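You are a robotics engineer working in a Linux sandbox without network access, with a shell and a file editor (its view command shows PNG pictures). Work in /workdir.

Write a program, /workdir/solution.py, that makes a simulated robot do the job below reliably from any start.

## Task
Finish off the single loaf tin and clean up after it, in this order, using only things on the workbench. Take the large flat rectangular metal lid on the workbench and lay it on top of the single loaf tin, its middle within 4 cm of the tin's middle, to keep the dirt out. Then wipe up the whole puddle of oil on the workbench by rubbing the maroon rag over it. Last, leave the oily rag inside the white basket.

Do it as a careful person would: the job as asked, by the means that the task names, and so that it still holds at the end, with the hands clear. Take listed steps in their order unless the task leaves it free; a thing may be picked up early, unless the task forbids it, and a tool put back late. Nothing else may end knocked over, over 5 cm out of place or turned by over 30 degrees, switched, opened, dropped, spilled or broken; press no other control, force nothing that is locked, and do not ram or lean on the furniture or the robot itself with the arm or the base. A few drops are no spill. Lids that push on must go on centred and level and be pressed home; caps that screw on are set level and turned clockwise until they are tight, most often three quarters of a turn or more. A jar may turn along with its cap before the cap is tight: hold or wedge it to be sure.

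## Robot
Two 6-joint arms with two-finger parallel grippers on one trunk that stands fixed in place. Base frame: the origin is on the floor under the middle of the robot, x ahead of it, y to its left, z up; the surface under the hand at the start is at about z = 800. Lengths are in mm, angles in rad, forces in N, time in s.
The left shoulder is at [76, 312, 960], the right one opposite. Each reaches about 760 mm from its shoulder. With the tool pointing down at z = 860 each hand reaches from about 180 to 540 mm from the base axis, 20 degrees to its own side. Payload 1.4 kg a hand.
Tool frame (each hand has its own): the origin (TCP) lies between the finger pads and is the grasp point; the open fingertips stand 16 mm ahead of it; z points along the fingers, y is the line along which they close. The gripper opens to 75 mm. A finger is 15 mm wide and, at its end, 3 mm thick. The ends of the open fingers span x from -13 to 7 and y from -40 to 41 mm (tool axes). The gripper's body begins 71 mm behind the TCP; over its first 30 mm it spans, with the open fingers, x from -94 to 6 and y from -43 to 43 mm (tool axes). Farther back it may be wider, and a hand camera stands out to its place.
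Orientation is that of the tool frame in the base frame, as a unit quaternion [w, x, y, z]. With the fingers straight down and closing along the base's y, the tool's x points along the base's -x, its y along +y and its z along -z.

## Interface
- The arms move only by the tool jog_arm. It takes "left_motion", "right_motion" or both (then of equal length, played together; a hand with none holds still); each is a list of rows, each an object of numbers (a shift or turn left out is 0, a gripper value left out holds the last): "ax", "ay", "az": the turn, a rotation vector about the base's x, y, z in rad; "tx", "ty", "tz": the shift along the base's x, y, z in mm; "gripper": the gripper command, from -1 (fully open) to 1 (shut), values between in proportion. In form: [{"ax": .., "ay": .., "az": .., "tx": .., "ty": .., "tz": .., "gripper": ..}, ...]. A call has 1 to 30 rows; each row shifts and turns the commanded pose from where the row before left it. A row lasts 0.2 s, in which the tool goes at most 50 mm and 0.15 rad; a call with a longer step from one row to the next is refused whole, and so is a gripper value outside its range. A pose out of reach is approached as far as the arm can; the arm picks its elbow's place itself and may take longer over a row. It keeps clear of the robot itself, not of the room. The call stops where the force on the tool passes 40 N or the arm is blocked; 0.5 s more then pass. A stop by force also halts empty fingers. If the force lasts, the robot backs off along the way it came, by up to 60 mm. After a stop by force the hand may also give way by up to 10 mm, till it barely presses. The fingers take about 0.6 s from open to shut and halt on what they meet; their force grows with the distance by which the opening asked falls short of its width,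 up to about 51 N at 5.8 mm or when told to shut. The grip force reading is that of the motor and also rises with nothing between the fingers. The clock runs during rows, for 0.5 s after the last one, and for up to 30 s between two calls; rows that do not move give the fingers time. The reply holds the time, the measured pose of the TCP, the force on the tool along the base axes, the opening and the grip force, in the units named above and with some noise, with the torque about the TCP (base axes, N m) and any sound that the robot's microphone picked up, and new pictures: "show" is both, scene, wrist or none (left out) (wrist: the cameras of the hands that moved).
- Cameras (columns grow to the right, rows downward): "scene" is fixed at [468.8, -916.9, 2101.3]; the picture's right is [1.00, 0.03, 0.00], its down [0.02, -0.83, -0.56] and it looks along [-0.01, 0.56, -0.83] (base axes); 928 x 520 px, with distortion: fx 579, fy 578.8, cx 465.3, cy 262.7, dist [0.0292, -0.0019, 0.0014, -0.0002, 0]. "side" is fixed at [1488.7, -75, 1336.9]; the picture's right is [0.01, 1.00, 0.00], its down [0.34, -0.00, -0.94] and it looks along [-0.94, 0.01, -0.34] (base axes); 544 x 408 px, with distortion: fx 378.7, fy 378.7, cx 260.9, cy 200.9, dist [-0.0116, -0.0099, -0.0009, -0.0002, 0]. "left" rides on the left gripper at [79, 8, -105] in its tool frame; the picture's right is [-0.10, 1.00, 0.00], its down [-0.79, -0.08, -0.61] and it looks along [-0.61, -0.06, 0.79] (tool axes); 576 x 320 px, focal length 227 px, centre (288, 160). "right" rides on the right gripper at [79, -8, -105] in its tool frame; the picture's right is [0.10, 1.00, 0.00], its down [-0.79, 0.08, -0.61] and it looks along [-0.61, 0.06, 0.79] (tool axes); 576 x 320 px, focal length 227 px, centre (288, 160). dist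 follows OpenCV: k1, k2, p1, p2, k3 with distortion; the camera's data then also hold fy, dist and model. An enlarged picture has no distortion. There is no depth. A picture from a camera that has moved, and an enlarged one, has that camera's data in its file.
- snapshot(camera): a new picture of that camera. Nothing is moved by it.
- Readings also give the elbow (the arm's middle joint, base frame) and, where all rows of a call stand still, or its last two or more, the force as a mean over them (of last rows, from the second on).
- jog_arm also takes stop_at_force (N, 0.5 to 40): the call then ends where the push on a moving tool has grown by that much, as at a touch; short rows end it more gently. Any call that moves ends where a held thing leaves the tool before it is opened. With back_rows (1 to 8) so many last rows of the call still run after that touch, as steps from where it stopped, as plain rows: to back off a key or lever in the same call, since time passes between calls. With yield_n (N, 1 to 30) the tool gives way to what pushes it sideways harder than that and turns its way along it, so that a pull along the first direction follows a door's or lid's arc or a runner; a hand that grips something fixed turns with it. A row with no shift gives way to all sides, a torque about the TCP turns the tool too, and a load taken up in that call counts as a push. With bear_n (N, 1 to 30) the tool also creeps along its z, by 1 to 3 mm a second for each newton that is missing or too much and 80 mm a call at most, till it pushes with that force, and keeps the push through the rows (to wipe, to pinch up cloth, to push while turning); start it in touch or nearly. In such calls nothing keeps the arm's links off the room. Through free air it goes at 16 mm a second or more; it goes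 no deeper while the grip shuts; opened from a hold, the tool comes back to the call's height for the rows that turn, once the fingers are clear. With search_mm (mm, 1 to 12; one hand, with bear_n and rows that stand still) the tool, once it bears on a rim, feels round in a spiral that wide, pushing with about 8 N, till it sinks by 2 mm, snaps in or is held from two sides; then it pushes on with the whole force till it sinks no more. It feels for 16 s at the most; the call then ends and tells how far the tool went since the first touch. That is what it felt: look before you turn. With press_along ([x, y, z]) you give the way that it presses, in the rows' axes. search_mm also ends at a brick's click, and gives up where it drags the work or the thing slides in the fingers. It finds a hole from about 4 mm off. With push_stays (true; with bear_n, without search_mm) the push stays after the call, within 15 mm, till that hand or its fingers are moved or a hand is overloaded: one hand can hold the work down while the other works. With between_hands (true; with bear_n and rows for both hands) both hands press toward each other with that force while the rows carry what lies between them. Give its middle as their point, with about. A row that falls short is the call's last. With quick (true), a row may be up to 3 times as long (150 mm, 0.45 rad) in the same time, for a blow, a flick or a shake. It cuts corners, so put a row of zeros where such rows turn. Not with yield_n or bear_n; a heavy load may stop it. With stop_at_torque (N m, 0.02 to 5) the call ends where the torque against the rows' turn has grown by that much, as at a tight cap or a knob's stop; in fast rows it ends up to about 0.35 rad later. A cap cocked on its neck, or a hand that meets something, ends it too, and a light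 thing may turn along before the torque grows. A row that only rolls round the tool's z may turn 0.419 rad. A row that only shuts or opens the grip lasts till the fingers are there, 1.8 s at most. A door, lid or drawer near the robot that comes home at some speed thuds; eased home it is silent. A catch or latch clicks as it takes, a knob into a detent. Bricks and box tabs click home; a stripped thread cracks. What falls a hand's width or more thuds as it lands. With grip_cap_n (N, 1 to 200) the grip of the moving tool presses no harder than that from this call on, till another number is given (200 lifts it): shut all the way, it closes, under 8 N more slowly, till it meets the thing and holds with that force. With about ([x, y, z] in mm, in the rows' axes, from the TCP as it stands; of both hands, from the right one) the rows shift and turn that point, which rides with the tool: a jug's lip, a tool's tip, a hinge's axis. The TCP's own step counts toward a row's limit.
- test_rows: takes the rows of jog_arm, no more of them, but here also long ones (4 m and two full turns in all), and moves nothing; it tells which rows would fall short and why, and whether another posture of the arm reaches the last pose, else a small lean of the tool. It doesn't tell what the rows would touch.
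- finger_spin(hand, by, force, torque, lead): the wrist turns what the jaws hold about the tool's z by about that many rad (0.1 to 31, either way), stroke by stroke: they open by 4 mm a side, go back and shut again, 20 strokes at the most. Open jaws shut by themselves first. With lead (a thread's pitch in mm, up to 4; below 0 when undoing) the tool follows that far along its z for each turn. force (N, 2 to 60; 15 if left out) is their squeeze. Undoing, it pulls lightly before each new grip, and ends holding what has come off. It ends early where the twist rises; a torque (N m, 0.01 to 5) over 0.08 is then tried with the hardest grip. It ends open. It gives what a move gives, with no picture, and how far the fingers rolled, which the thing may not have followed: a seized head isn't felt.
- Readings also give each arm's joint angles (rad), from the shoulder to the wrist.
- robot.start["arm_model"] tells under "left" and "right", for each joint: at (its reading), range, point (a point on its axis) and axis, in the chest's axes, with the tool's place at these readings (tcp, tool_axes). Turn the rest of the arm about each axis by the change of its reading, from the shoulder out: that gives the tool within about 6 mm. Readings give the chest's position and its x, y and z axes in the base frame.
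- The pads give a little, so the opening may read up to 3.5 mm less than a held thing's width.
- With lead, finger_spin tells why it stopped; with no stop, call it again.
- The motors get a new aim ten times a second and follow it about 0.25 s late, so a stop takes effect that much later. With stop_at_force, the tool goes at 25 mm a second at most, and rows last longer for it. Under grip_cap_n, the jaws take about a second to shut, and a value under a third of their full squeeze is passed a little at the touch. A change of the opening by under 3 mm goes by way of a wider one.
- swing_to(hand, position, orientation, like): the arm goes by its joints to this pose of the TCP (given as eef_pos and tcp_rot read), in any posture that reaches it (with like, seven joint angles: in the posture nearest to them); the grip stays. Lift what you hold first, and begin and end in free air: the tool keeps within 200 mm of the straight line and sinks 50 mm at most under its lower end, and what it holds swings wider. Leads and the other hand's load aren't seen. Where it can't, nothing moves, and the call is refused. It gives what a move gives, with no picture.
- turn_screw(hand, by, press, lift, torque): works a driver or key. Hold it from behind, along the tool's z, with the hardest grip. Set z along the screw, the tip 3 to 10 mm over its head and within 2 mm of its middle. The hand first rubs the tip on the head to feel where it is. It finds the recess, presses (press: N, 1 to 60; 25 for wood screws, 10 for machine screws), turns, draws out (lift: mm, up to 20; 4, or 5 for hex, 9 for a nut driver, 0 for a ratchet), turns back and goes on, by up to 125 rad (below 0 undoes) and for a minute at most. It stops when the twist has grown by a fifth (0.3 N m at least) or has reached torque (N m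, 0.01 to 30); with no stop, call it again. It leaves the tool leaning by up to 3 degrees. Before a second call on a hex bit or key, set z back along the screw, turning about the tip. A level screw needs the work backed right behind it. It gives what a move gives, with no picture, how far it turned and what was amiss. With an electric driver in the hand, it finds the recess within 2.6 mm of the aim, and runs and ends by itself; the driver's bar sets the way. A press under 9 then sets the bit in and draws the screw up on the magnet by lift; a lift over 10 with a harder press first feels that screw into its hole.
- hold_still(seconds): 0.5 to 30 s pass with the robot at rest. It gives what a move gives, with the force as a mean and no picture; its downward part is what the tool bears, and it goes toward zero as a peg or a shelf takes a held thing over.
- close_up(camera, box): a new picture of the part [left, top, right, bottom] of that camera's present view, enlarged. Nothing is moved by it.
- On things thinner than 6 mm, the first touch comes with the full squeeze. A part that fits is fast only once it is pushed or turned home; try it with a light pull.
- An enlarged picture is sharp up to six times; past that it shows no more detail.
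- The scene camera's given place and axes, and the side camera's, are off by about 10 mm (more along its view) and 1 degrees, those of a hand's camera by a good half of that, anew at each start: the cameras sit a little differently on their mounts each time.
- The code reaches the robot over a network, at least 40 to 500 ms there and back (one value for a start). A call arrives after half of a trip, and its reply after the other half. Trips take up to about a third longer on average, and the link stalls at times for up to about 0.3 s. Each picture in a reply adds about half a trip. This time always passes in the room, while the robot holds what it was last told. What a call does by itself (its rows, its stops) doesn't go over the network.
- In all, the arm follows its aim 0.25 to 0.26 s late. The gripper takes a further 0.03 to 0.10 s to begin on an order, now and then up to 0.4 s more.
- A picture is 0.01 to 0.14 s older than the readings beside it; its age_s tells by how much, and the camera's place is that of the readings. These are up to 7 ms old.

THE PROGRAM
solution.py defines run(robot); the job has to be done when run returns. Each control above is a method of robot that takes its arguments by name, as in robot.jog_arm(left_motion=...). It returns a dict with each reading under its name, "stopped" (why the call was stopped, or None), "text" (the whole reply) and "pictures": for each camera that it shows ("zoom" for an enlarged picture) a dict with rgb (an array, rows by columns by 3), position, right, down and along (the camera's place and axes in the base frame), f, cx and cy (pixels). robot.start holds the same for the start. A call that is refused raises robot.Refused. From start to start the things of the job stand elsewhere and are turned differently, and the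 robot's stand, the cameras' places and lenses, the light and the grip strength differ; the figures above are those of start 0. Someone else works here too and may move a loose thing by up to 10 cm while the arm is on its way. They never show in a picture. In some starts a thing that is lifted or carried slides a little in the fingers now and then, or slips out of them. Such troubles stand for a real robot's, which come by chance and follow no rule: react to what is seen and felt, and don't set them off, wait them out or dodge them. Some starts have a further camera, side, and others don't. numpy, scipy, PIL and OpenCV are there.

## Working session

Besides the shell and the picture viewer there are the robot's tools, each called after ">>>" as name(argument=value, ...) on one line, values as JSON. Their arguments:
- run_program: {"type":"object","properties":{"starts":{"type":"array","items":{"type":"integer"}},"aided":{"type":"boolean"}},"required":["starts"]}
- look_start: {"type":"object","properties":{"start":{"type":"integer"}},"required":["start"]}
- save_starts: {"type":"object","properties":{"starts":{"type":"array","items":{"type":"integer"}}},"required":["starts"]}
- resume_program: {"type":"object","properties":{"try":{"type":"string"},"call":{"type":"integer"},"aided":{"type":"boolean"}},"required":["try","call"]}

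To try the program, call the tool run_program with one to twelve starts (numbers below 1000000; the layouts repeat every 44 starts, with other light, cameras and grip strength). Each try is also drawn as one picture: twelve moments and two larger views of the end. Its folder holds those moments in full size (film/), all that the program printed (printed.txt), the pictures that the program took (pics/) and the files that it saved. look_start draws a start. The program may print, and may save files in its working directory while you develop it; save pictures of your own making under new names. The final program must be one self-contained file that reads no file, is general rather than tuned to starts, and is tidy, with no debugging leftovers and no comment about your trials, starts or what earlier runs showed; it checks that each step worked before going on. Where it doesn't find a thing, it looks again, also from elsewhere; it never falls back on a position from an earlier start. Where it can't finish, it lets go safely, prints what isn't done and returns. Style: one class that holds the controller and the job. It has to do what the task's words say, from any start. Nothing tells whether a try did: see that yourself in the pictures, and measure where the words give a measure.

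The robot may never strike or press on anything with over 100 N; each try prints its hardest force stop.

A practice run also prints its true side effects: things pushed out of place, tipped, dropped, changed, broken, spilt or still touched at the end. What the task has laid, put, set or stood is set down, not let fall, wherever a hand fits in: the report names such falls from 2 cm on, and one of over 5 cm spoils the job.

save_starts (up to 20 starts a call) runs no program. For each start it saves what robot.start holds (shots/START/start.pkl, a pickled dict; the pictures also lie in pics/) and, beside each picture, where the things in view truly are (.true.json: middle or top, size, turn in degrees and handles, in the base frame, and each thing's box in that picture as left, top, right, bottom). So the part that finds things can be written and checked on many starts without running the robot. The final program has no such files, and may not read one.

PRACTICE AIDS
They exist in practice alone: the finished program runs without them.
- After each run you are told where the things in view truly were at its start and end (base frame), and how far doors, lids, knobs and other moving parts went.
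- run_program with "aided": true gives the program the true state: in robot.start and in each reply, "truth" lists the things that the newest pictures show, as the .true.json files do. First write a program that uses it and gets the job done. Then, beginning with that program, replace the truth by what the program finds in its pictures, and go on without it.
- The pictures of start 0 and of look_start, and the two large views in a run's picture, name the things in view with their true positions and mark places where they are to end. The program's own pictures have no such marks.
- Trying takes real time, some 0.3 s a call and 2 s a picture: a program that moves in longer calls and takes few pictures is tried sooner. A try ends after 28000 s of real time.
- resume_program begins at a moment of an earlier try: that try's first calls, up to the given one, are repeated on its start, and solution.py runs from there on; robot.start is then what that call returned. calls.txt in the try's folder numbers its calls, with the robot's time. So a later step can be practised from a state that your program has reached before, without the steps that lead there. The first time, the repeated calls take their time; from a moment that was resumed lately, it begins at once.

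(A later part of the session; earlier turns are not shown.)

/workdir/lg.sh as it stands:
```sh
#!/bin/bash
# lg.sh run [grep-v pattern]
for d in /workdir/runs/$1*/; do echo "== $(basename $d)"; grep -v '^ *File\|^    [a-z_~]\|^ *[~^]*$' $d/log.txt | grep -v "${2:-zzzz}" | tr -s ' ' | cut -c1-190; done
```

```bash
cd /workdir; ./lg.sh 015 'locate\|true_cam'
```

```text
== 015_start0
 21.5 #26 true_arm [ 1.6 -1.1 0.9 -2.2 4. -2. ] [-8.6 -1.4 0.2] [95] [ 1.4 -1.8 8.8]
 33.8 #37 see_held_lid [ 51.8 300.6 44.5] [ 47.5 636.6 45.4] roll 0.31 tcp [-147. 0.5 -1.4] [100 100] err [ 1. 0.4 -0.1]
 37.2 #42 see_held_lid [-49. 151.6 48.8] [147.2 424.3 50.5] roll 1.23 tcp [-146.6 3.2 -2.6] [100 95] err [-0.2 -0.2 -0.3]
 42.0 #45 see_held_lid [-158.7 -3.1 48.6] [177.1 -3.7 37.5] roll -0.01 tcp [-149.1 7.4 -4.8] [100 100] err [ 0.8 -0.2 0.1]
 43.7 #48 see_held_lid [-160.2 -2.8 45.3] [175.8 -5.1 48.7] roll -1.36 tcp [-148.1 7.8 -3.9] [100 92] err [0.4 0.3 1. ]
 45.5 #51 see_held_lid [-158.2 0.7 29.2] [177.8 0.5 22.9] roll 0.61 tcp [-147.6 8.3 -4.9] [100 100] err [ 0.4 -0.1 0. ]
 47.3 #54 see_held_lid [-158.7 0.4 22.3] [176.7 0.3 1.3] roll 0.05 tcp [-146.8 9.1 -5.1] [100 100] err [ 0.6 -0.4 -0.2]
 50.3 #57 see_held_lid [-157.5 1.3 23. ] [177.8 -0.9 1.1] roll 0.01 tcp [-149. 6.9 -4.6] [100 100] err [0.7 0.5 0.1]
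 78.4 #74 press_down p [662.5 138.7 818.2] aim [653.5 139.5 794.3] lean 40 F [5.0, -1.4, 3.9] gap 55.0
 82.8 #76 take_rag p [652.4 139.6 859.1] aim [653.5 139.5 870. ] lean 38 F [2.0, -1.4, -1.8] gap 2.1 rag [703.0, 108.0, 815.0] top 870.0
 86.9 #77 carry_rag p [ 469.7 150.7 1046.6] aim [ 465.5 149. 1050. ] lean 23 F [4.5, -1.3, 1.3] gap 2.1
 94.0 #82 press_down p [467.2 148.6 820.9] aim [463.1 147.5 802.5] lean 12 F [-0.1, 0.1, 7.5] gap 2.1
 116.5 #86 rub [428. 110.] [503. 188.] edge 299.27 p [493.7 155.5 818.9] aim [465.5 149. 802.5] lean 17 F [4.9, 1.4, 3.6] gap 2.1
 122.4 #87 carry_rag p [ 657.8 182.7 1072.1] aim [ 659.3 185. 1070. ] lean 57 F [1.7, -0.3, 0.8] gap 2.1
 122.4 #88 oil_left 1004 [469.6 178.4 800. ]
 125.6 #89 carry_rag p [ 475.2 175.3 1044.6] aim [ 470.3 175.5 1050. ] lean 23 F [5.5, -1.0, 2.7] gap 2.1
 132.7 #94 press_down p [472. 175.4 823.7] aim [468.1 175. 804.5] lean 12 F [-0.9, 1.2, 6.5] gap 2.1
 145.9 #96 rub [443.3 159.5] [497.3 191.5] edge 299.27 p [492.1 164.8 818.6] aim [470.3 175.5 804.5] lean 17 F [2.4, -0.9, 4.4] gap 2.1
 151.7 #97 carry_rag p [ 655.9 183.1 1076.3] aim [ 659.3 185. 1070. ] lean 57 F [-3.4, -0.3, -0.6] gap 2.1
 151.7 #98 oil_left None
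 154.8 #99 carry_rag p [ 451.7 126.4 1062.4] aim [ 449.3 125. 1070. ] lean 24 F [-2.0, 1.1, -3.1] gap 2.1
 179.4 #112 press_down p [469.5 89.5 828.8] aim [468. 86.6 809.8] lean 25 F [7.4, 6.9, 5.4] gap 55.0
 183.6 #114 take_rag p [464. 85.9 857.5] aim [468. 86.6 870. ] lean 24 F [8.0, 8.0, -0.5] gap 6.7 rag [467.0, 85.0, 830.0] top 869.0
 192.2 #116 carry_rag p [ 472. -404.3 1240.4] aim [ 475.4 -408.6 1240. ] lean 57 F [-3.1, 1.6, -4.8] gap 6.4
== 015_start1
 20.6 #26 true_arm [-0.5 -0.1 0.6 -2.2 -2.4 2.5] [-2.4 3.3 -0.9] [94] [ 5.1 2.3 -0.4]
 30.7 #35 see_held_lid [ 24.4 296.1 25. ] [ 26.4 632.1 28.4] roll 1.89 tcp [-145.9 -0.1 0.3] [100 76] err [ 1.3 -0.9 -0.3]
 34.0 #40 see_held_lid [-62.5 153.5 48.2] [124.2 432.7 38.6] roll 1.89 tcp [-149.7 -0.1 1.8] [100 100] err [ 1. -0.8 0.4]
 38.5 #43 see_held_lid [-167.6 -0.4 46.6] [167.3 -2.6 18.7] roll -1.17 tcp [-144.5 1. 2.2] [100 100] err [-0.2 0.6 1.6]
 40.4 #46 see_held_lid [-159.7 1.2 38.6] [176.3 -2.6 39.6] roll -0.17 tcp [-144.9 -0.6 4.6] [100 83] err [0.2 1.4 0.1]
 41.8 #49 see_held_lid [-157.9 1. 29.7] [178.1 -1.4 27.3] roll 0.19 tcp [-144.9 -0.9 4.7] [100 96] err [0. 0.9 0.5]
 43.7 #52 see_held_lid [-155.7 0.7 24.2] [179.6 1.6 3.2] roll -0.75 tcp [-146.3 -2.6 4.3] [100 96] err [ 0.9 1.2 -0.3]
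 46.3 #55 see_held_lid [-157.1 -0.7 23.5] [178.2 -0.4 0.9] roll -0.38 tcp [-146. -2.3 4.9] [100 100] err [0.5 1.5 0.2]
 73.3 #72 press_down p [688.8 157.3 817.7] aim [679.8 160.4 794.8] lean 45 F [-2.5, 0.2, 3.9] gap 55.0
 81.3 #74 take_rag p [678.8 161.5 858. ] aim [679.8 160.4 870. ] lean 42 F [2.1, -0.6, -1.5] gap 2.7 rag [753.0, 111.0, 814.0] top 858.0
 85.2 #75 carry_rag p [ 517.6 151.2 1043.1] aim [ 515. 149. 1050.] lean 28 F [5.0, -1.2, 1.6] gap 2.7
 92.2 #80 press_down p [517.7 148.7 817.4] aim [513.1 148.7 800.5] lean 12 F [-0.1, 0.0, 4.6] gap 2.3
 112.8 #83 rub [482. 113.] [548. 185.] edge 349.58 p [534.2 154.6 816.5] aim [515. 149. 800.5] lean 16 F [6.9, -0.7, 5.5] gap 2.7
 119.3 #84 carry_rag p [ 513.5 438.4 1072.6] aim [ 514.6 440. 1070. ] lean 31 F [-2.3, -1.4, -0.6] gap 2.7
 119.3 #85 oil_left None
 123.2 #86 carry_rag p [ 498.4 81.3 1070.7] aim [ 499.6 80. 1070. ] lean 34 F [-0.5, 0.3, -0.3] gap 2.3
 149.6 #101 press_down p [519.8 89.8 820. ] aim [517.1 86.3 797.4] lean 33 F [2.2, 2.3, 7.0] gap 55.0
 153.9 #103 take_rag p [516.7 82.3 858.4] aim [517.1 86.3 870. ] lean 32 F [-7.1, -4.5, -2.4] gap 4.3 rag [495.0, 63.0, 841.0] top 889.0
 162.0 #105 carry_rag p [ 570.7 -386.8 1242.1] aim [ 573.6 -392.3 1240. ] lean 69 F [0.2, 0.6, 0.2] gap 3.9
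== 015_start2
 20.6 #26 true_arm [-1. 1. -1. 3.8 -1.7 -3.9] [ 7.3 -0.3 0.5] [100] [-0.3 -3.7 -2.6]
 31.0 #35 see_held_lid [ 4.5 318.9 41.8] [ 4.1 654.9 40.2] roll -0.17 tcp [-147.3 -0.7 2.5] [100 83] err [-1.6 1.2 0. ]
 34.2 #40 see_held_lid [-72.6 167.8 41.7] [126.2 438.7 42.5] roll 2.55 tcp [-154.5 -2.6 7.9] [100 91] err [-2. 0.7 0.1]
 38.9 #43 see_held_lid [-162.9 7.5 41.2] [172.4 9.7 20. ] roll 0.04 tcp [-153.6 -6.5 12.8] [100 100] err [-2.2 1. 0.6]
 40.8 #46 see_held_lid [-159.1 -0.9 36.8] [176.8 -2.6 30.3] roll -0.36 tcp [-153.2 -5.9 12.4] [100 100] err [-2. 1.6 -0.4]
 42.4 #49 see_held_lid [-158.8 -1.1 28. ] [177.1 -3.5 20.7] roll -0.08 tcp [-152.8 -5.9 13.2] [100 100] err [-1.7 1.1 -0.6]
 44.1 #52 see_held_lid [-157.5 -1.1 24.8] [178.1 -2.5 8.4] roll 0.29 tcp [-153.1 -5.1 11.1] [100 100] err [-1.6 0.6 -0.4]
 47.1 #55 see_held_lid [-155. 0.2 24.8] [180.1 -0.8 1.1] roll -0.33 tcp [-155.1 -6.7 12.1] [100 100] err [-1.3 1.1 -0.1]
 72.9 #70 press_down p [585.5 110. 821.3] aim [584. 112. 810.6] lean 21 F [9.8, -3.7, 5.1] gap 55.1
 77.1 #72 take_rag p [582.1 111. 857.6] aim [584. 112. 870.] lean 20 F [-0.7, 0.2, -3.1] gap 2.0 rag [607.0, 99.0, 815.0] top 859.0
 81.6 #73 carry_rag p [ 365.8 148. 1046.2] aim [ 365. 147.5 1050. ] lean 11 F [3.9, -2.1, 3.0] gap 2.0
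 87.8 #77 press_down p [367.2 144.7 822.3] aim [365. 147.5 807.7] lean 13 F [2.1, -1.2, 8.9] gap 2.0
 112.7 #81 rub [329. 107.] [401. 188.] edge 198.77 p [393.4 149.2 821.5] aim [365. 147.5 807.7] lean 17 F [3.0, 3.2, 4.4] gap 2.0
 119.1 #82 carry_rag p [ 572.6 124. 1070.1] aim [ 573.8 125. 1070. ] lean 41 F [3.0, -0.9, 1.6] gap 2.0
 119.1 #83 oil_left None
 122.0 #84 carry_rag p [ 378.7 157.4 1066.9] aim [ 378.8 155. 1070. ] lean 15 F [4.4, -1.8, 4.0] gap 2.0
 146.3 #97 press_down p [400.2 176.9 831.8] aim [395.3 171.4 810. ] lean 29 F [4.7, 7.8, 6.3] gap 55.1
 154.1 #99 take_rag p [395. 169.4 856.4] aim [395.3 171.4 870. ] lean 27 F [-0.4, -0.7, -2.4] gap 4.1 rag [388.0, 158.0, 826.0] top 865.0
 163.1 #101 carry_rag p [ 481.8 -393.5 1238.2] aim [ 478.7 -396.9 1240. ] lean 57 F [1.9, 0.1, 3.9] gap 3.8
```

```bash
cd /workdir && ls && wc -l src/*.py && cat src/a_geom.py src/b_cam.py
```

```text
__pycache__
base.py
dbg.py
dev.py
k3.py
k4.py
kin.py
kin2.py
lg.sh
mk.sh
mont.py
ov.py
pics
replay.py
runs
shots
solution.py
sp.py
src
start0
t1.py
t2.py
t3.py
t4.py
t5.py
t6.py
t7.py
v
x.py
   90 src/a_geom.py
  181 src/b_cam.py
  177 src/c_see.py
  487 src/d_ctl.py
  935 total
"""Lay the lid on the loaf tin, wipe up the oil with the rag, and leave the rag in the basket."""
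import cv2
import numpy as np
from scipy.spatial.transform import Rotation

X, Y, UP = np.eye(3)

# Sizes of the things, in mm. A thing's own x runs along its length.
BENCH = 800.0
LID = (337.0, 128.0, 10.0)
LID_TAB = 12.0
TIN = (318.0, 120.0, 110.0)
BASKET = (361.0, 341.0, 100.0)
ROUND_TIN = (105.0, 80.0)
SIZE = {"lid": LID, "tin": TIN, "basket": BASKET}
TOP = {"lid": BENCH + ROUND_TIN[1] + LID[2], "basket": BENCH + BASKET[2], "tin": BENCH + TIN[2]}
WORK_AREA = (np.array([600.0, 0.0, BENCH]), 700.0)

# The robot: the beam that carries the arms, and the arms' links and joint ranges.
BEAM = np.array([[-80.0, -433.0, 794.5], [162.0, 433.0, 857.5]])
SIDE = {"left": 1, "right": -1}
UPPER_ARM, FOREARM, FOREARM_BEND, WRIST, HAND, HAND_OFFSET = 264.0, 252.2, 0.24, 74.0, 166.3, 44.1
PINCH_REACH = 645.0
LIMITS = np.array([[-2.55, 2.99], [-1.5, 2.03], [0.24, 3.02], [-1.51, 1.51], [0.08, 3.06], [-2.03, 2.03]])


# ---------------------------------------------------------------- geometry

def unit(v):
    return v / np.maximum(np.linalg.norm(v, axis=-1, keepdims=True), 1e-9)


def turn(vector):
    return Rotation.from_rotvec(vector).as_matrix()


def turn_vector(rot):
    return Rotation.from_matrix(rot).as_rotvec()


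def heading(v):
    return np.arctan2(v[1], v[0])


def arm_base(hand):
    return np.array([60.0, 300.0 * SIDE[hand], 960.0])


def arm_points(hand, q):
    """Shoulder, elbow, the two wrist joints and the TCP, and the tool's axes, at joint angles q."""
    out, across, _ = turn(-SIDE[hand] * q[0] * UP).T

    def along(angle):
        return np.sin(angle) * out + np.cos(angle) * UP

    pitch, yaw = q[1:4].sum(), SIDE[hand] * (q[4] - np.pi / 2)
    z = np.cos(yaw) * along(pitch) + np.sin(yaw) * across
    x = turn(-SIDE[hand] * q[5] * z) @ along(pitch + np.pi / 2)
    links = [arm_base(hand) + 20 * out, UPPER_ARM * along(q[1]), FOREARM * along(q[1] + q[2] - FOREARM_BEND),
             WRIST * along(pitch), HAND * z + HAND_OFFSET * x]
    return np.cumsum(links, axis=0), np.column_stack([x, np.cross(z, x), z])


def tool_pose(hand, q):
    points, rot = arm_points(hand, np.asarray(q, float))
    return points[-1], rot


def joints_for(hand, pos, rot):
    """Joint angles for a tool pose; if it is too far away, the arm stretches toward it."""
    wrist = pos - HAND * rot[:, 2] - HAND_OFFSET * rot[:, 0] - arm_base(hand)
    swing = heading(wrist)
    out, across = np.array([[np.cos(swing), np.sin(swing), 0], [-np.sin(swing), np.cos(swing), 0]])
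    z = rot[:, 2]
    pitch = np.arctan2(z @ out, z[2]) % (2 * np.pi)
    yaw = np.arcsin(np.clip(z @ across, -1, 1))
    far, high = wrist @ out - 20 - WRIST * np.sin(pitch), wrist[2] - WRIST * np.cos(pitch)
    cosine = (far ** 2 + high ** 2 - UPPER_ARM ** 2 - FOREARM ** 2) / (2 * UPPER_ARM * FOREARM)
    bend = np.arccos(np.clip(cosine, -1, 0.985))
    shoulder = np.arctan2(far, high) - np.arctan2(FOREARM * np.sin(bend), UPPER_ARM + FOREARM * np.cos(bend))
    elbow = bend + FOREARM_BEND
    unrolled = np.cos(pitch) * out - np.sin(pitch) * UP
    roll = np.arctan2(-unrolled @ rot[:, 1], unrolled @ rot[:, 0])
    side = SIDE[hand]
    return np.array([-side * swing, shoulder, elbow, pitch - shoulder - elbow, np.pi / 2 + side * yaw, -side * roll])


def to_limits(q):
    return np.minimum(q - LIMITS[:, 0], LIMITS[:, 1] - q)

# ---------------------------------------------------------------- cameras

def camera_axes(pic):
    return np.array([pic["right"], pic["down"], pic["along"]])


def corrected(pic, fix):
    """The picture with its camera shifted by fix[:3] and turned by fix[3:]."""
    right, down, along = camera_axes(pic) @ turn(fix[3:]).T
    return dict(pic, position=pic["position"] + fix[:3], right=right, down=down, along=along)


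def project(pic, points):
    seen = (np.asarray(points, float) - pic["position"]) @ camera_axes(pic).T
    x, y = np.moveaxis(np.clip(seen[..., :2] / np.maximum(seen[..., 2:], 1), -2.5, 2.5), -1, 0)
    k1, k2, p1, p2, k3 = pic.get("dist", np.zeros(5))
    r = np.minimum(x * x + y * y, 2)
    gain = 1 + r * (k1 + r * (k2 + r * k3))
    x, y = x * gain + 2 * p1 * x * y + p2 * (r + 2 * x * x), y * gain + p1 * (r + 2 * y * y) + 2 * p2 * x * y
    return np.stack([pic["cx"] + pic["f"] * x, pic["cy"] + pic.get("fy", pic["f"]) * y], -1)


def sample(image, pixels):
    return cv2.remap(image, pixels.astype(np.float32), None, cv2.INTER_LINEAR, borderMode=cv2.BORDER_REPLICATE)


def in_view(pic, pixels):
    """Which pixels lie in the picture and are not behind an arm."""
    rows, columns = pic["rgb"].shape[:2]
    inside = ((pixels > 1) & (pixels < (columns - 2, rows - 2))).all(-1)
    return inside & (sample(pic["hidden"], pixels) == 0) if "hidden" in pic else inside


def top_view(pic, middle, span, step):
    """The level plane through middle seen from above: its colours, its points and which of them are seen."""
    offsets = np.arange(-span, span + 1, step)
    points = middle + offsets[None, :, None] * X + offsets[:, None, None] * Y
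    pixels = project(pic, points)
    blur = 0.35 * step * pic["f"] / np.linalg.norm(middle - pic["position"])
    image = cv2.GaussianBlur(pic["rgb"].astype(np.float32), (0, 0), max(blur, 0.3))
    return sample(image, pixels), points, in_view(pic, pixels)


def tint(rgb):
    """Log ratios red to green and green to blue, which shade leaves alone."""
    return -np.diff(np.log(rgb + 8.0), axis=-1)


def greyness(rgb, wood):
    """1 for metal, white and black, 0 for wood and cloth; wood is the bench's tint."""
    return np.clip((wood.sum() - tint(rgb).sum(-1) - 0.1) / 0.12, 0, 1)


def edge_pieces(corners, length=28):
    """The sides of a polygon that runs anticlockwise seen from outside, cut into short pieces."""
    pieces = []
    for a, b in zip(corners, np.roll(corners, -1, axis=0)):
        cuts = a + np.linspace(0.04, 0.96, max(2, round(np.linalg.norm(b - a) / length)) + 1)[:, None] * (b - a)
        pieces += zip(cuts, cuts[1:])
    return np.array(pieces)


def rectangle(length, width, z=0.0):
    return np.array([[-1, -1, 0], [1, -1, 0], [1, 1, 0], [-1, 1, 0]]) * [length / 2, width / 2, 0] + z * UP


def edges_near(pic, kind, ends, reach):
    """Beside each projected piece: its outward normal, and offsets and weights of edges that suit this kind."""
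    along = unit(ends[:, 1] - ends[:, 0])
    normal = np.stack([-along[:, 1], along[:, 0]], -1)
    offsets = np.arange(-reach - 3, reach + 4)
    image = cv2.GaussianBlur(pic["rgb"].astype(np.float32), (0, 0), 0.8)
    lines = [(ends[:, 0] * (1 - t) + ends[:, 1] * t)[:, None] + offsets[:, None] * normal[:, None]
             for t in np.linspace(0.1, 0.9, 7)]
    profile = np.mean([sample(image, line) for line in lines], axis=0)
    grey = greyness(profile, pic["wood"])
    level = np.log((profile.mean(-1) + 25) / (pic["light"] + 25))
    contrast = np.hypot(np.gradient(level, axis=1), 1.5 * np.gradient(tint(profile + 17).sum(-1), axis=1))
    before, here, after = contrast[:, 2:-4], contrast[:, 3:-3], contrast[:, 4:-2]
    peak = (here > before) & (here >= after) & in_view(pic, lines[3])[:, 3:-3]
    brighter = np.clip((level[:, 1:-5] - level[:, 5:-1]) / 0.1, -1, 1)
    if kind == "beam":
        suits = np.clip(-brighter, 0.1, 1) * np.clip(-level[:, 1:-5] / 0.4, 0.1, 1)
    else:
        suits = (0.1 + 0.9 * grey[:, 1:-5]) * (1 - (0.45 - 0.25 * brighter) * grey[:, 6:])
    weight = peak * suits * here ** 2 / (here ** 2 + 0.03 ** 2)
    offset = offsets[3:-3] + np.clip(0.5 * (after - before) / np.maximum(2 * here - before - after, 1e-9), -1, 1)
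    best = np.argsort(-weight, axis=1)[:, :10]
    return normal, np.take_along_axis(offset, best, 1), np.take_along_axis(weight, best, 1)


def likely_states(slope, offset, weight):
    """Match the pieces to edges, or to none, one after another, and keep the best outcomes that differ."""
    count = slope.shape[1]
    states, covariances, scores = np.zeros((1, count)), np.eye(count)[None], np.zeros(1)
    for i, row in enumerate(slope):
        gains = covariances @ row
        variances = gains @ row + 1.2 ** 2
        misses = np.c_[np.zeros(len(states)), offset[i] - (states @ row)[:, None]]
        options = scores[:, None] + np.r_[0, weight[i] - 0.1] - 0.25 * misses ** 2 / variances[:, None]
        old, edge = np.unravel_index(np.argsort(-options, axis=None)[:1200], options.shape)
        states = states[old] + gains[old] * (misses[old, edge] / variances[old])[:, None]
        marks = np.round(states @ slope[i::-5].T / 5)
        keep = np.sort(np.unique(marks @ np.sin(1.0 + np.arange(marks.shape[1])), return_index=True)[1])[:300]
        states, old, edge = states[keep], old[keep], edge[keep]
        learnt = gains[old] * np.sqrt((edge > 0) / variances[old])[:, None]
        covariances, scores = covariances[old] - learnt[:, None] * learnt[..., None], options[old, edge]
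    return states[:30]


def fit_edges(views, spread):
    """Fit a model's free numbers, expected to be 0 give or take spread, to the edges in some pictures.

    Each view is a picture, a kind of thing, and a function that draws the thing's edge pieces in the picture.
    Returns the numbers, and for each view the share of seen pieces that lie on an edge.
    """
    spread = np.asarray(spread, float)
    count = len(spread)
    state = np.zeros(count)
    for wide in (True, False):
        slopes, offsets, weights, seen = [], [], [], []
        for pic, kind, draw in views:
            ends = draw(state * spread)
            moves = np.stack([(draw((state + 0.01 * e) * spread) - ends).mean(1) * 100 for e in np.eye(count)], -1)
            reach = int(np.clip(2.5 * np.median(np.linalg.norm(moves, axis=(1, 2))), 8, 110)) if wide else 8
            normal, offset, weight = edges_near(pic, kind, ends, reach)
            slopes.append(np.einsum("ni,nik->nk", normal, moves))
            offsets.append(offset + (slopes[-1] @ state)[:, None])
            weights.append(weight)
            seen.append(in_view(pic, ends).all(1))
        slope, offset, weight = map(np.concatenate, (slopes, offsets, weights))

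        def agreement(states, width):
            return weight * np.exp(-0.5 * ((offset - (states @ slope.T)[..., None]) / width) ** 2)

        states = np.vstack([likely_states(slope[::way], offset[::way], weight[::way]) for way in (1, -1)])
        for width in (3, 2, 1.5, 1.2, 1):
            match = agreement(states, width)
            trust = match.max(2) / (0.15 + match.max(2)) / width ** 2
            target = (match ** 2 * offset).sum(2) / ((match ** 2).sum(2) + 1e-12)
            stiffness = (slope.T * trust[:, None]) @ slope + np.eye(count)
            states = np.linalg.solve(stiffness, ((trust * target) @ slope)[..., None])[..., 0]
        state = states[np.argmax(agreement(states, 1.2).max(2).sum(1) - 0.25 * (states ** 2).sum(1))]
    found = np.split(agreement(state[None], 1.5)[0].max(1) > 0.25, np.cumsum([len(s) for s in seen])[:-1])
    return state * spread, [(f & s).sum() / max(s.sum(), 0.4 * len(s)) for f, s in zip(found, seen)]


def box_outline(pic, low, high, length):
    """Edge pieces along the silhouette of a box that is square to the base's axes."""
    corners = np.array([[x, y, z] for x in (low[0], high[0]) for y in (low[1], high[1]) for z in (low[2], high[2])])
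    seen = (corners - pic["position"]) @ camera_axes(pic).T
    hull = cv2.convexHull((seen[:, :2] / seen[:, 2:]).astype(np.float32), clockwise=True, returnPoints=False)
    return edge_pieces(corners[hull[:, 0]], length)


def placed(points, pose):
    return points @ pose[1].T + pose[0]


def nudged(pose, change):
    return pose[0] + change[:3], turn(change[3:6]) @ pose[1]




def combined(outer, inner):
    return placed(inner[0], outer), outer[1] @ inner[1]


def inverse(pose):
    return -pose[0] @ pose[1], pose[1].T


def along_ray(eye, ray, z):
    return eye + ray * (z - eye[2]) / ray[2]


def outline(pic, kind, pose, extra=(0, 0)):
    """The edge pieces of a thing's top face in a picture, its length and width larger by extra."""
    size = SIZE[kind][:2]
    return project(pic, placed(edge_pieces(rectangle(*size)) * np.r_[1 + np.divide(extra, size), 1], pose))
```

```bash
cd /workdir && cat src/c_see.py
```

```text
# ---------------------------------------------------------------- finding things

def hide_arms(pic, joints):
    """The picture with a mask over the parts that the arms may cover."""
    hidden = np.zeros(pic["rgb"].shape[:2], np.uint8)
    for hand, q in joints.items():
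        points, rot = arm_points(hand, q)
        palm, camera = points[4] + rot @ [-44, 0, -85], points[4] + rot @ [65, 0, -110]
        links = [(points[0], points[1], 55), (points[1], points[2], 55), (points[2], points[3], 60),
                 (points[3], palm, 65), (palm, camera, 40), (palm, points[4], 42)]
        for a, b, radius in links:
            for point in np.linspace(a, b, 12):
                depth = max((point - pic["position"]) @ pic["along"], 100)
                cv2.circle(hidden, project(pic, point).astype(int).tolist(), int(radius * pic["f"] / depth), 255, -1)
    return dict(pic, hidden=hidden)


def hide_fingers(pic, tool, gap):
    """A hand camera's picture with a mask over the fingers and the gripper's body."""
    hidden = np.zeros(pic["rgb"].shape[:2], np.uint8)
    wedge = np.array([[7, 0, 16], [-8, 3, 16], [7, 30, -58], [7, 0, -58], [-88, 0, -58], [-88, 30, -58]]) + gap / 2 * Y
    body = np.array([[x, y, -66] for x in (7, -60) for y in (-62, 62)] + [[7, y, -100] for y in (-62, 62)])
    for part in (wedge, wedge * [1, -1, 1], body):
        cv2.fillConvexPoly(hidden, cv2.convexHull(project(pic, placed(part, tool)).astype(np.int32)), 255)
    return dict(pic, hidden=cv2.dilate(hidden, np.ones((27, 27))))


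def camera_shift(pic, tool, gap):
    """How far a hand camera is from its given place, judged by where it shows the open fingertips."""
    tips = placed(np.array([[6.7, side * (gap / 2 + 1.6), 13.7] for side in (-1, 1)]), tool)
    level = cv2.GaussianBlur(pic["rgb"].max(-1).astype(np.float32), (0, 0), 0.7)
    rays = []
    for column, row in project(pic, tips).astype(int):
        patch = level[row - 30:row + 50, column - 30:column + 31]
        _, labels = cv2.connectedComponents(np.uint8(patch < (np.percentile(patch, 5) + np.median(patch[:40])) / 2))
        rows, columns = np.nonzero(labels == 1 + np.argmax(np.bincount(labels[-1], minlength=2)[1:]))
        if len(rows) == 0 or rows.min() == 0:
            return None
        tip = column - 30 + columns[rows <= rows.min() + 1].mean(), row - 30 + rows.min()
        rays.append(unit(np.array([tip[0] - pic["cx"], tip[1] - pic["cy"], pic["f"]]) @ camera_axes(pic)))
    across = [np.eye(3) - np.outer(ray, ray) for ray in rays]
    place, misfit = np.linalg.lstsq(np.vstack(across), np.concatenate([a @ t for a, t in zip(across, tips)]), rcond=None)[:2]
    shift = (place - pic["position"]) @ tool[1]
    return shift if misfit.sum() < 6 and np.linalg.norm(shift) < 20 else None


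def bench_colour(pic):
    """The tint and brightness of the bare wood in an overview picture."""
    rgb, _, seen = top_view(pic, WORK_AREA[0], 330, 6)
    wood = rgb[seen & (tint(rgb)[..., 1] >= np.percentile(tint(rgb)[seen, 1], 60))]
    return np.median(tint(wood), axis=0), np.median(wood.mean(-1))


def find_rectangles(pic, kind, middle, within):
    """Level rectangles round middle, and at its height, that look like this kind: (score, pose), best first."""
    step = 6
    length, width = (2 * round(size / step / 2 - 0.5) + 1 for size in SIZE[kind][:2])
    rgb, points, seen = top_view(pic, middle, step * round((within + 270) / step), step)
    grey = greyness(rgb, pic["wood"])
    level = np.log((rgb.mean(-1) + 25) / (pic["light"] + 25))
    rough = np.clip(cv2.morphologyEx(level, cv2.MORPH_GRADIENT, np.ones((3, 3))) / 0.1 - 0.4, 0, 1)
    holes = np.clip(cv2.blur(cv2.morphologyEx(level, cv2.MORPH_BLACKHAT, np.ones((5, 5))), (5, 5)) / 0.05, 0, 1)
    light = np.clip(1 + 2 * level, 0, 1)
    inner = {"lid": grey * light * (1 - rough), "tin": grey, "basket": light * (1 + grey) * (1 + holes) / 4}[kind]
    rim = cv2.dilate(cv2.morphologyEx(level, cv2.MORPH_TOPHAT, np.ones((3, 3))), np.ones((3, 3))) / 0.3
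    contrast, rim = (-level / 0.4, np.minimum(rim, 0.7)) if kind == "tin" else (level / 0.3, 0 * rim)
    layers = np.dstack([np.where(seen, grey, np.nan), contrast, rim, np.where(seen, inner, 0.5)]).astype(np.float32)
    yaws, scores = np.arange(0, 180, 5.0), []
    for yaw in yaws:
        spin = cv2.getRotationMatrix2D([len(rgb) // 2] * 2, yaw, 1)
        turned = cv2.warpAffine(layers, spin, seen.shape)
        score = cv2.blur(turned[..., 3], (length - 6, width - 6)) ** 2
        for axis, half, run in ((1, length // 2, (1, width - 2)), (0, width // 2, (length - 2, 1))):
            for sign in (-1, 1):
                inside, on, outside = (np.roll(turned, sign * (half + k), axis) for k in (-2, 0, 3))
                edge = np.maximum(np.maximum(*cv2.split(inside - outside)[:2]), on[..., 2])
                score *= np.sqrt(cv2.blur(np.clip(np.nan_to_num(edge, nan=0.6), 0.15, 1), run))
        scores.append(cv2.warpAffine(cv2.blur(score, (3, 3)), cv2.invertAffineTransform(spin), seen.shape))
    score, best = np.max(scores, 0), np.radians(yaws[np.argmax(scores, 0)])
    peaks = (score == cv2.dilate(score, np.ones((15, 15)))) & (np.linalg.norm(points - middle, axis=-1) < within)
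    peaks = sorted(map(tuple, np.argwhere(peaks & (points[..., 0] > BEAM[1, 0] + 150))), key=lambda p: -score[p])
    return [(score[p], (points[p], turn(best[p] * UP))) for p in peaks[:8]]


def maroon(rgb, wood):
    red, yellow = np.moveaxis(tint(rgb) - wood, -1, 0)
    return (red > 0.15) & (yellow < -0.17)


def patches(mask, least):
    """The connected parts of a mask that have at least so many cells, the largest first."""
    count, labels, stats, _ = cv2.connectedComponentsWithStats(np.uint8(mask))
    return [labels == i for i in 1 + np.argsort(-stats[1:, 4]) if stats[i, 4] >= least]


def find_rag(pic, height=BENCH + 10):
    """Points on the rag, taken to lie at this height, and how far each is from its edge; None if unseen."""
    step = 4
    rgb, points, seen = top_view(pic, np.r_[WORK_AREA[0][:2], height], WORK_AREA[1] + 100, step)
    mask = cv2.medianBlur(np.uint8(maroon(rgb, pic["wood"]) & seen), 5)
    for patch in patches(mask, 3000 / step ** 2):
        return points[patch], step * cv2.distanceTransform(np.uint8(patch), cv2.DIST_L2, 5)[patch]
    return None


def oil_map(pic, middle, span, step):
    """The bench round middle: its points, how much oil tints each, and which of them show wood, dry or oily."""
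    rgb, points, seen = top_view(pic, middle, span, step)
    red, yellow = np.moveaxis(tint(cv2.GaussianBlur(rgb, (0, 0), 3 / step)), -1, 0)
    wood_red, wood_yellow = pic["wood"]
    bench = seen & (abs(red - wood_red) < 0.13) & (abs(yellow - wood_yellow - 0.07) < 0.17)
    bench = cv2.erode(np.uint8(bench & (rgb.mean(-1) > 0.3 * pic["light"])), np.ones((1 + 12 // step,) * 2)) > 0
    return points, yellow * wood_red / wood_yellow - red, bench


def find_puddle(pic):
    """Points of the largest oily patch that has wood all round it; None if there is none."""
    step = 3
    points, oil, bench = oil_map(pic, WORK_AREA[0], WORK_AREA[1], step)
    in_reach = np.linalg.norm((points - arm_base("left"))[..., :2], axis=-1) < 720
    for patch in patches(bench & in_reach & (oil > 0.045), 1000 / step ** 2):
        around = (cv2.dilate(np.uint8(patch), np.ones((11, 11))) > 0) & ~patch
        if bench[around].mean() > 0.7 and np.median(oil[patch]) - np.median(oil[around]) > 0.045:
            return points[patch]
    return None


def bench_edge(pic, point):
    """The x of the bench's near edge, level with a point on the bench."""
    points, _, bench = oil_map(pic, point, 330, 6)
    beside = abs(points[:, 0, 1] - point[1]) < 120
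    xs = points[0, (bench[beside].mean(0) > 0.3) & (points[0, :, 0] > BEAM[1, 0]), 0]
    return xs.min(initial=point[0] - 40)


# ---------------------------------------------------------------- poses for the job

def facing(pose, direction):
    """The pose of an oblong thing, turned end for end if need be so that its x leads this way."""
    return pose if pose[1][:, 0] @ direction > 0 else (pose[0], pose[1] * [-1, -1, 1])


def lid_grip(slant, aside):
    """A pinch of the lid's free end with the fingers above and below it, slanting across its length."""
    z = turn(-slant * UP) @ X
    return np.array([22 - LID[0] / 2, aside, -1]), np.column_stack([np.cross(UP, z), UP, z])


def over_tin(tin, along, near, far, yaw=0.0):
    """The lid shifted along the tin, with its near and far end so high over the rim, turned about its near end."""
    rot = turn(yaw * UP) @ turn((near - far) / LID[0] * Y)
    return combined(tin, (np.array([along - LID[0] / 2, 0, near]) + LID[0] / 2 * rot[:, 0], rot))


def pointing_down(hand, pos, lean):
    """The tool at pos, leaning its fingertips away from the arm's base by so many rad."""
    return np.array(pos, float), turn(heading(pos - arm_base(hand)) * UP) @ turn((np.pi - lean) * Y)


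def at_height(point, z):
    return np.array([point[0], point[1], z])


def distance_from(points, kind, pose):
    """How far points are from a thing's outline, seen from above; negative inside it."""
    beyond = abs(placed(points, inverse(pose))[..., :2]) - np.array(SIZE[kind][:2]) / 2
    return np.linalg.norm(np.maximum(beyond, 0), axis=-1) + np.minimum(beyond.max(-1), 0)


def strokes_over(points, axis):
    """The turning points of strokes to and fro along x or y that cover these points."""
    low, high = points.min(0), points.max(0)
    ends = [low[axis] - 35, high[axis] + 35]
    lines = np.linspace(low[1 - axis] - 12, high[1 - axis] + 12, int((high - low)[1 - axis] / 22) + 2)
    corners = np.array([(end, line) for i, line in enumerate(lines) for end in ends[::(-1) ** i]])
    return corners[:, ::(-1) ** axis]
```

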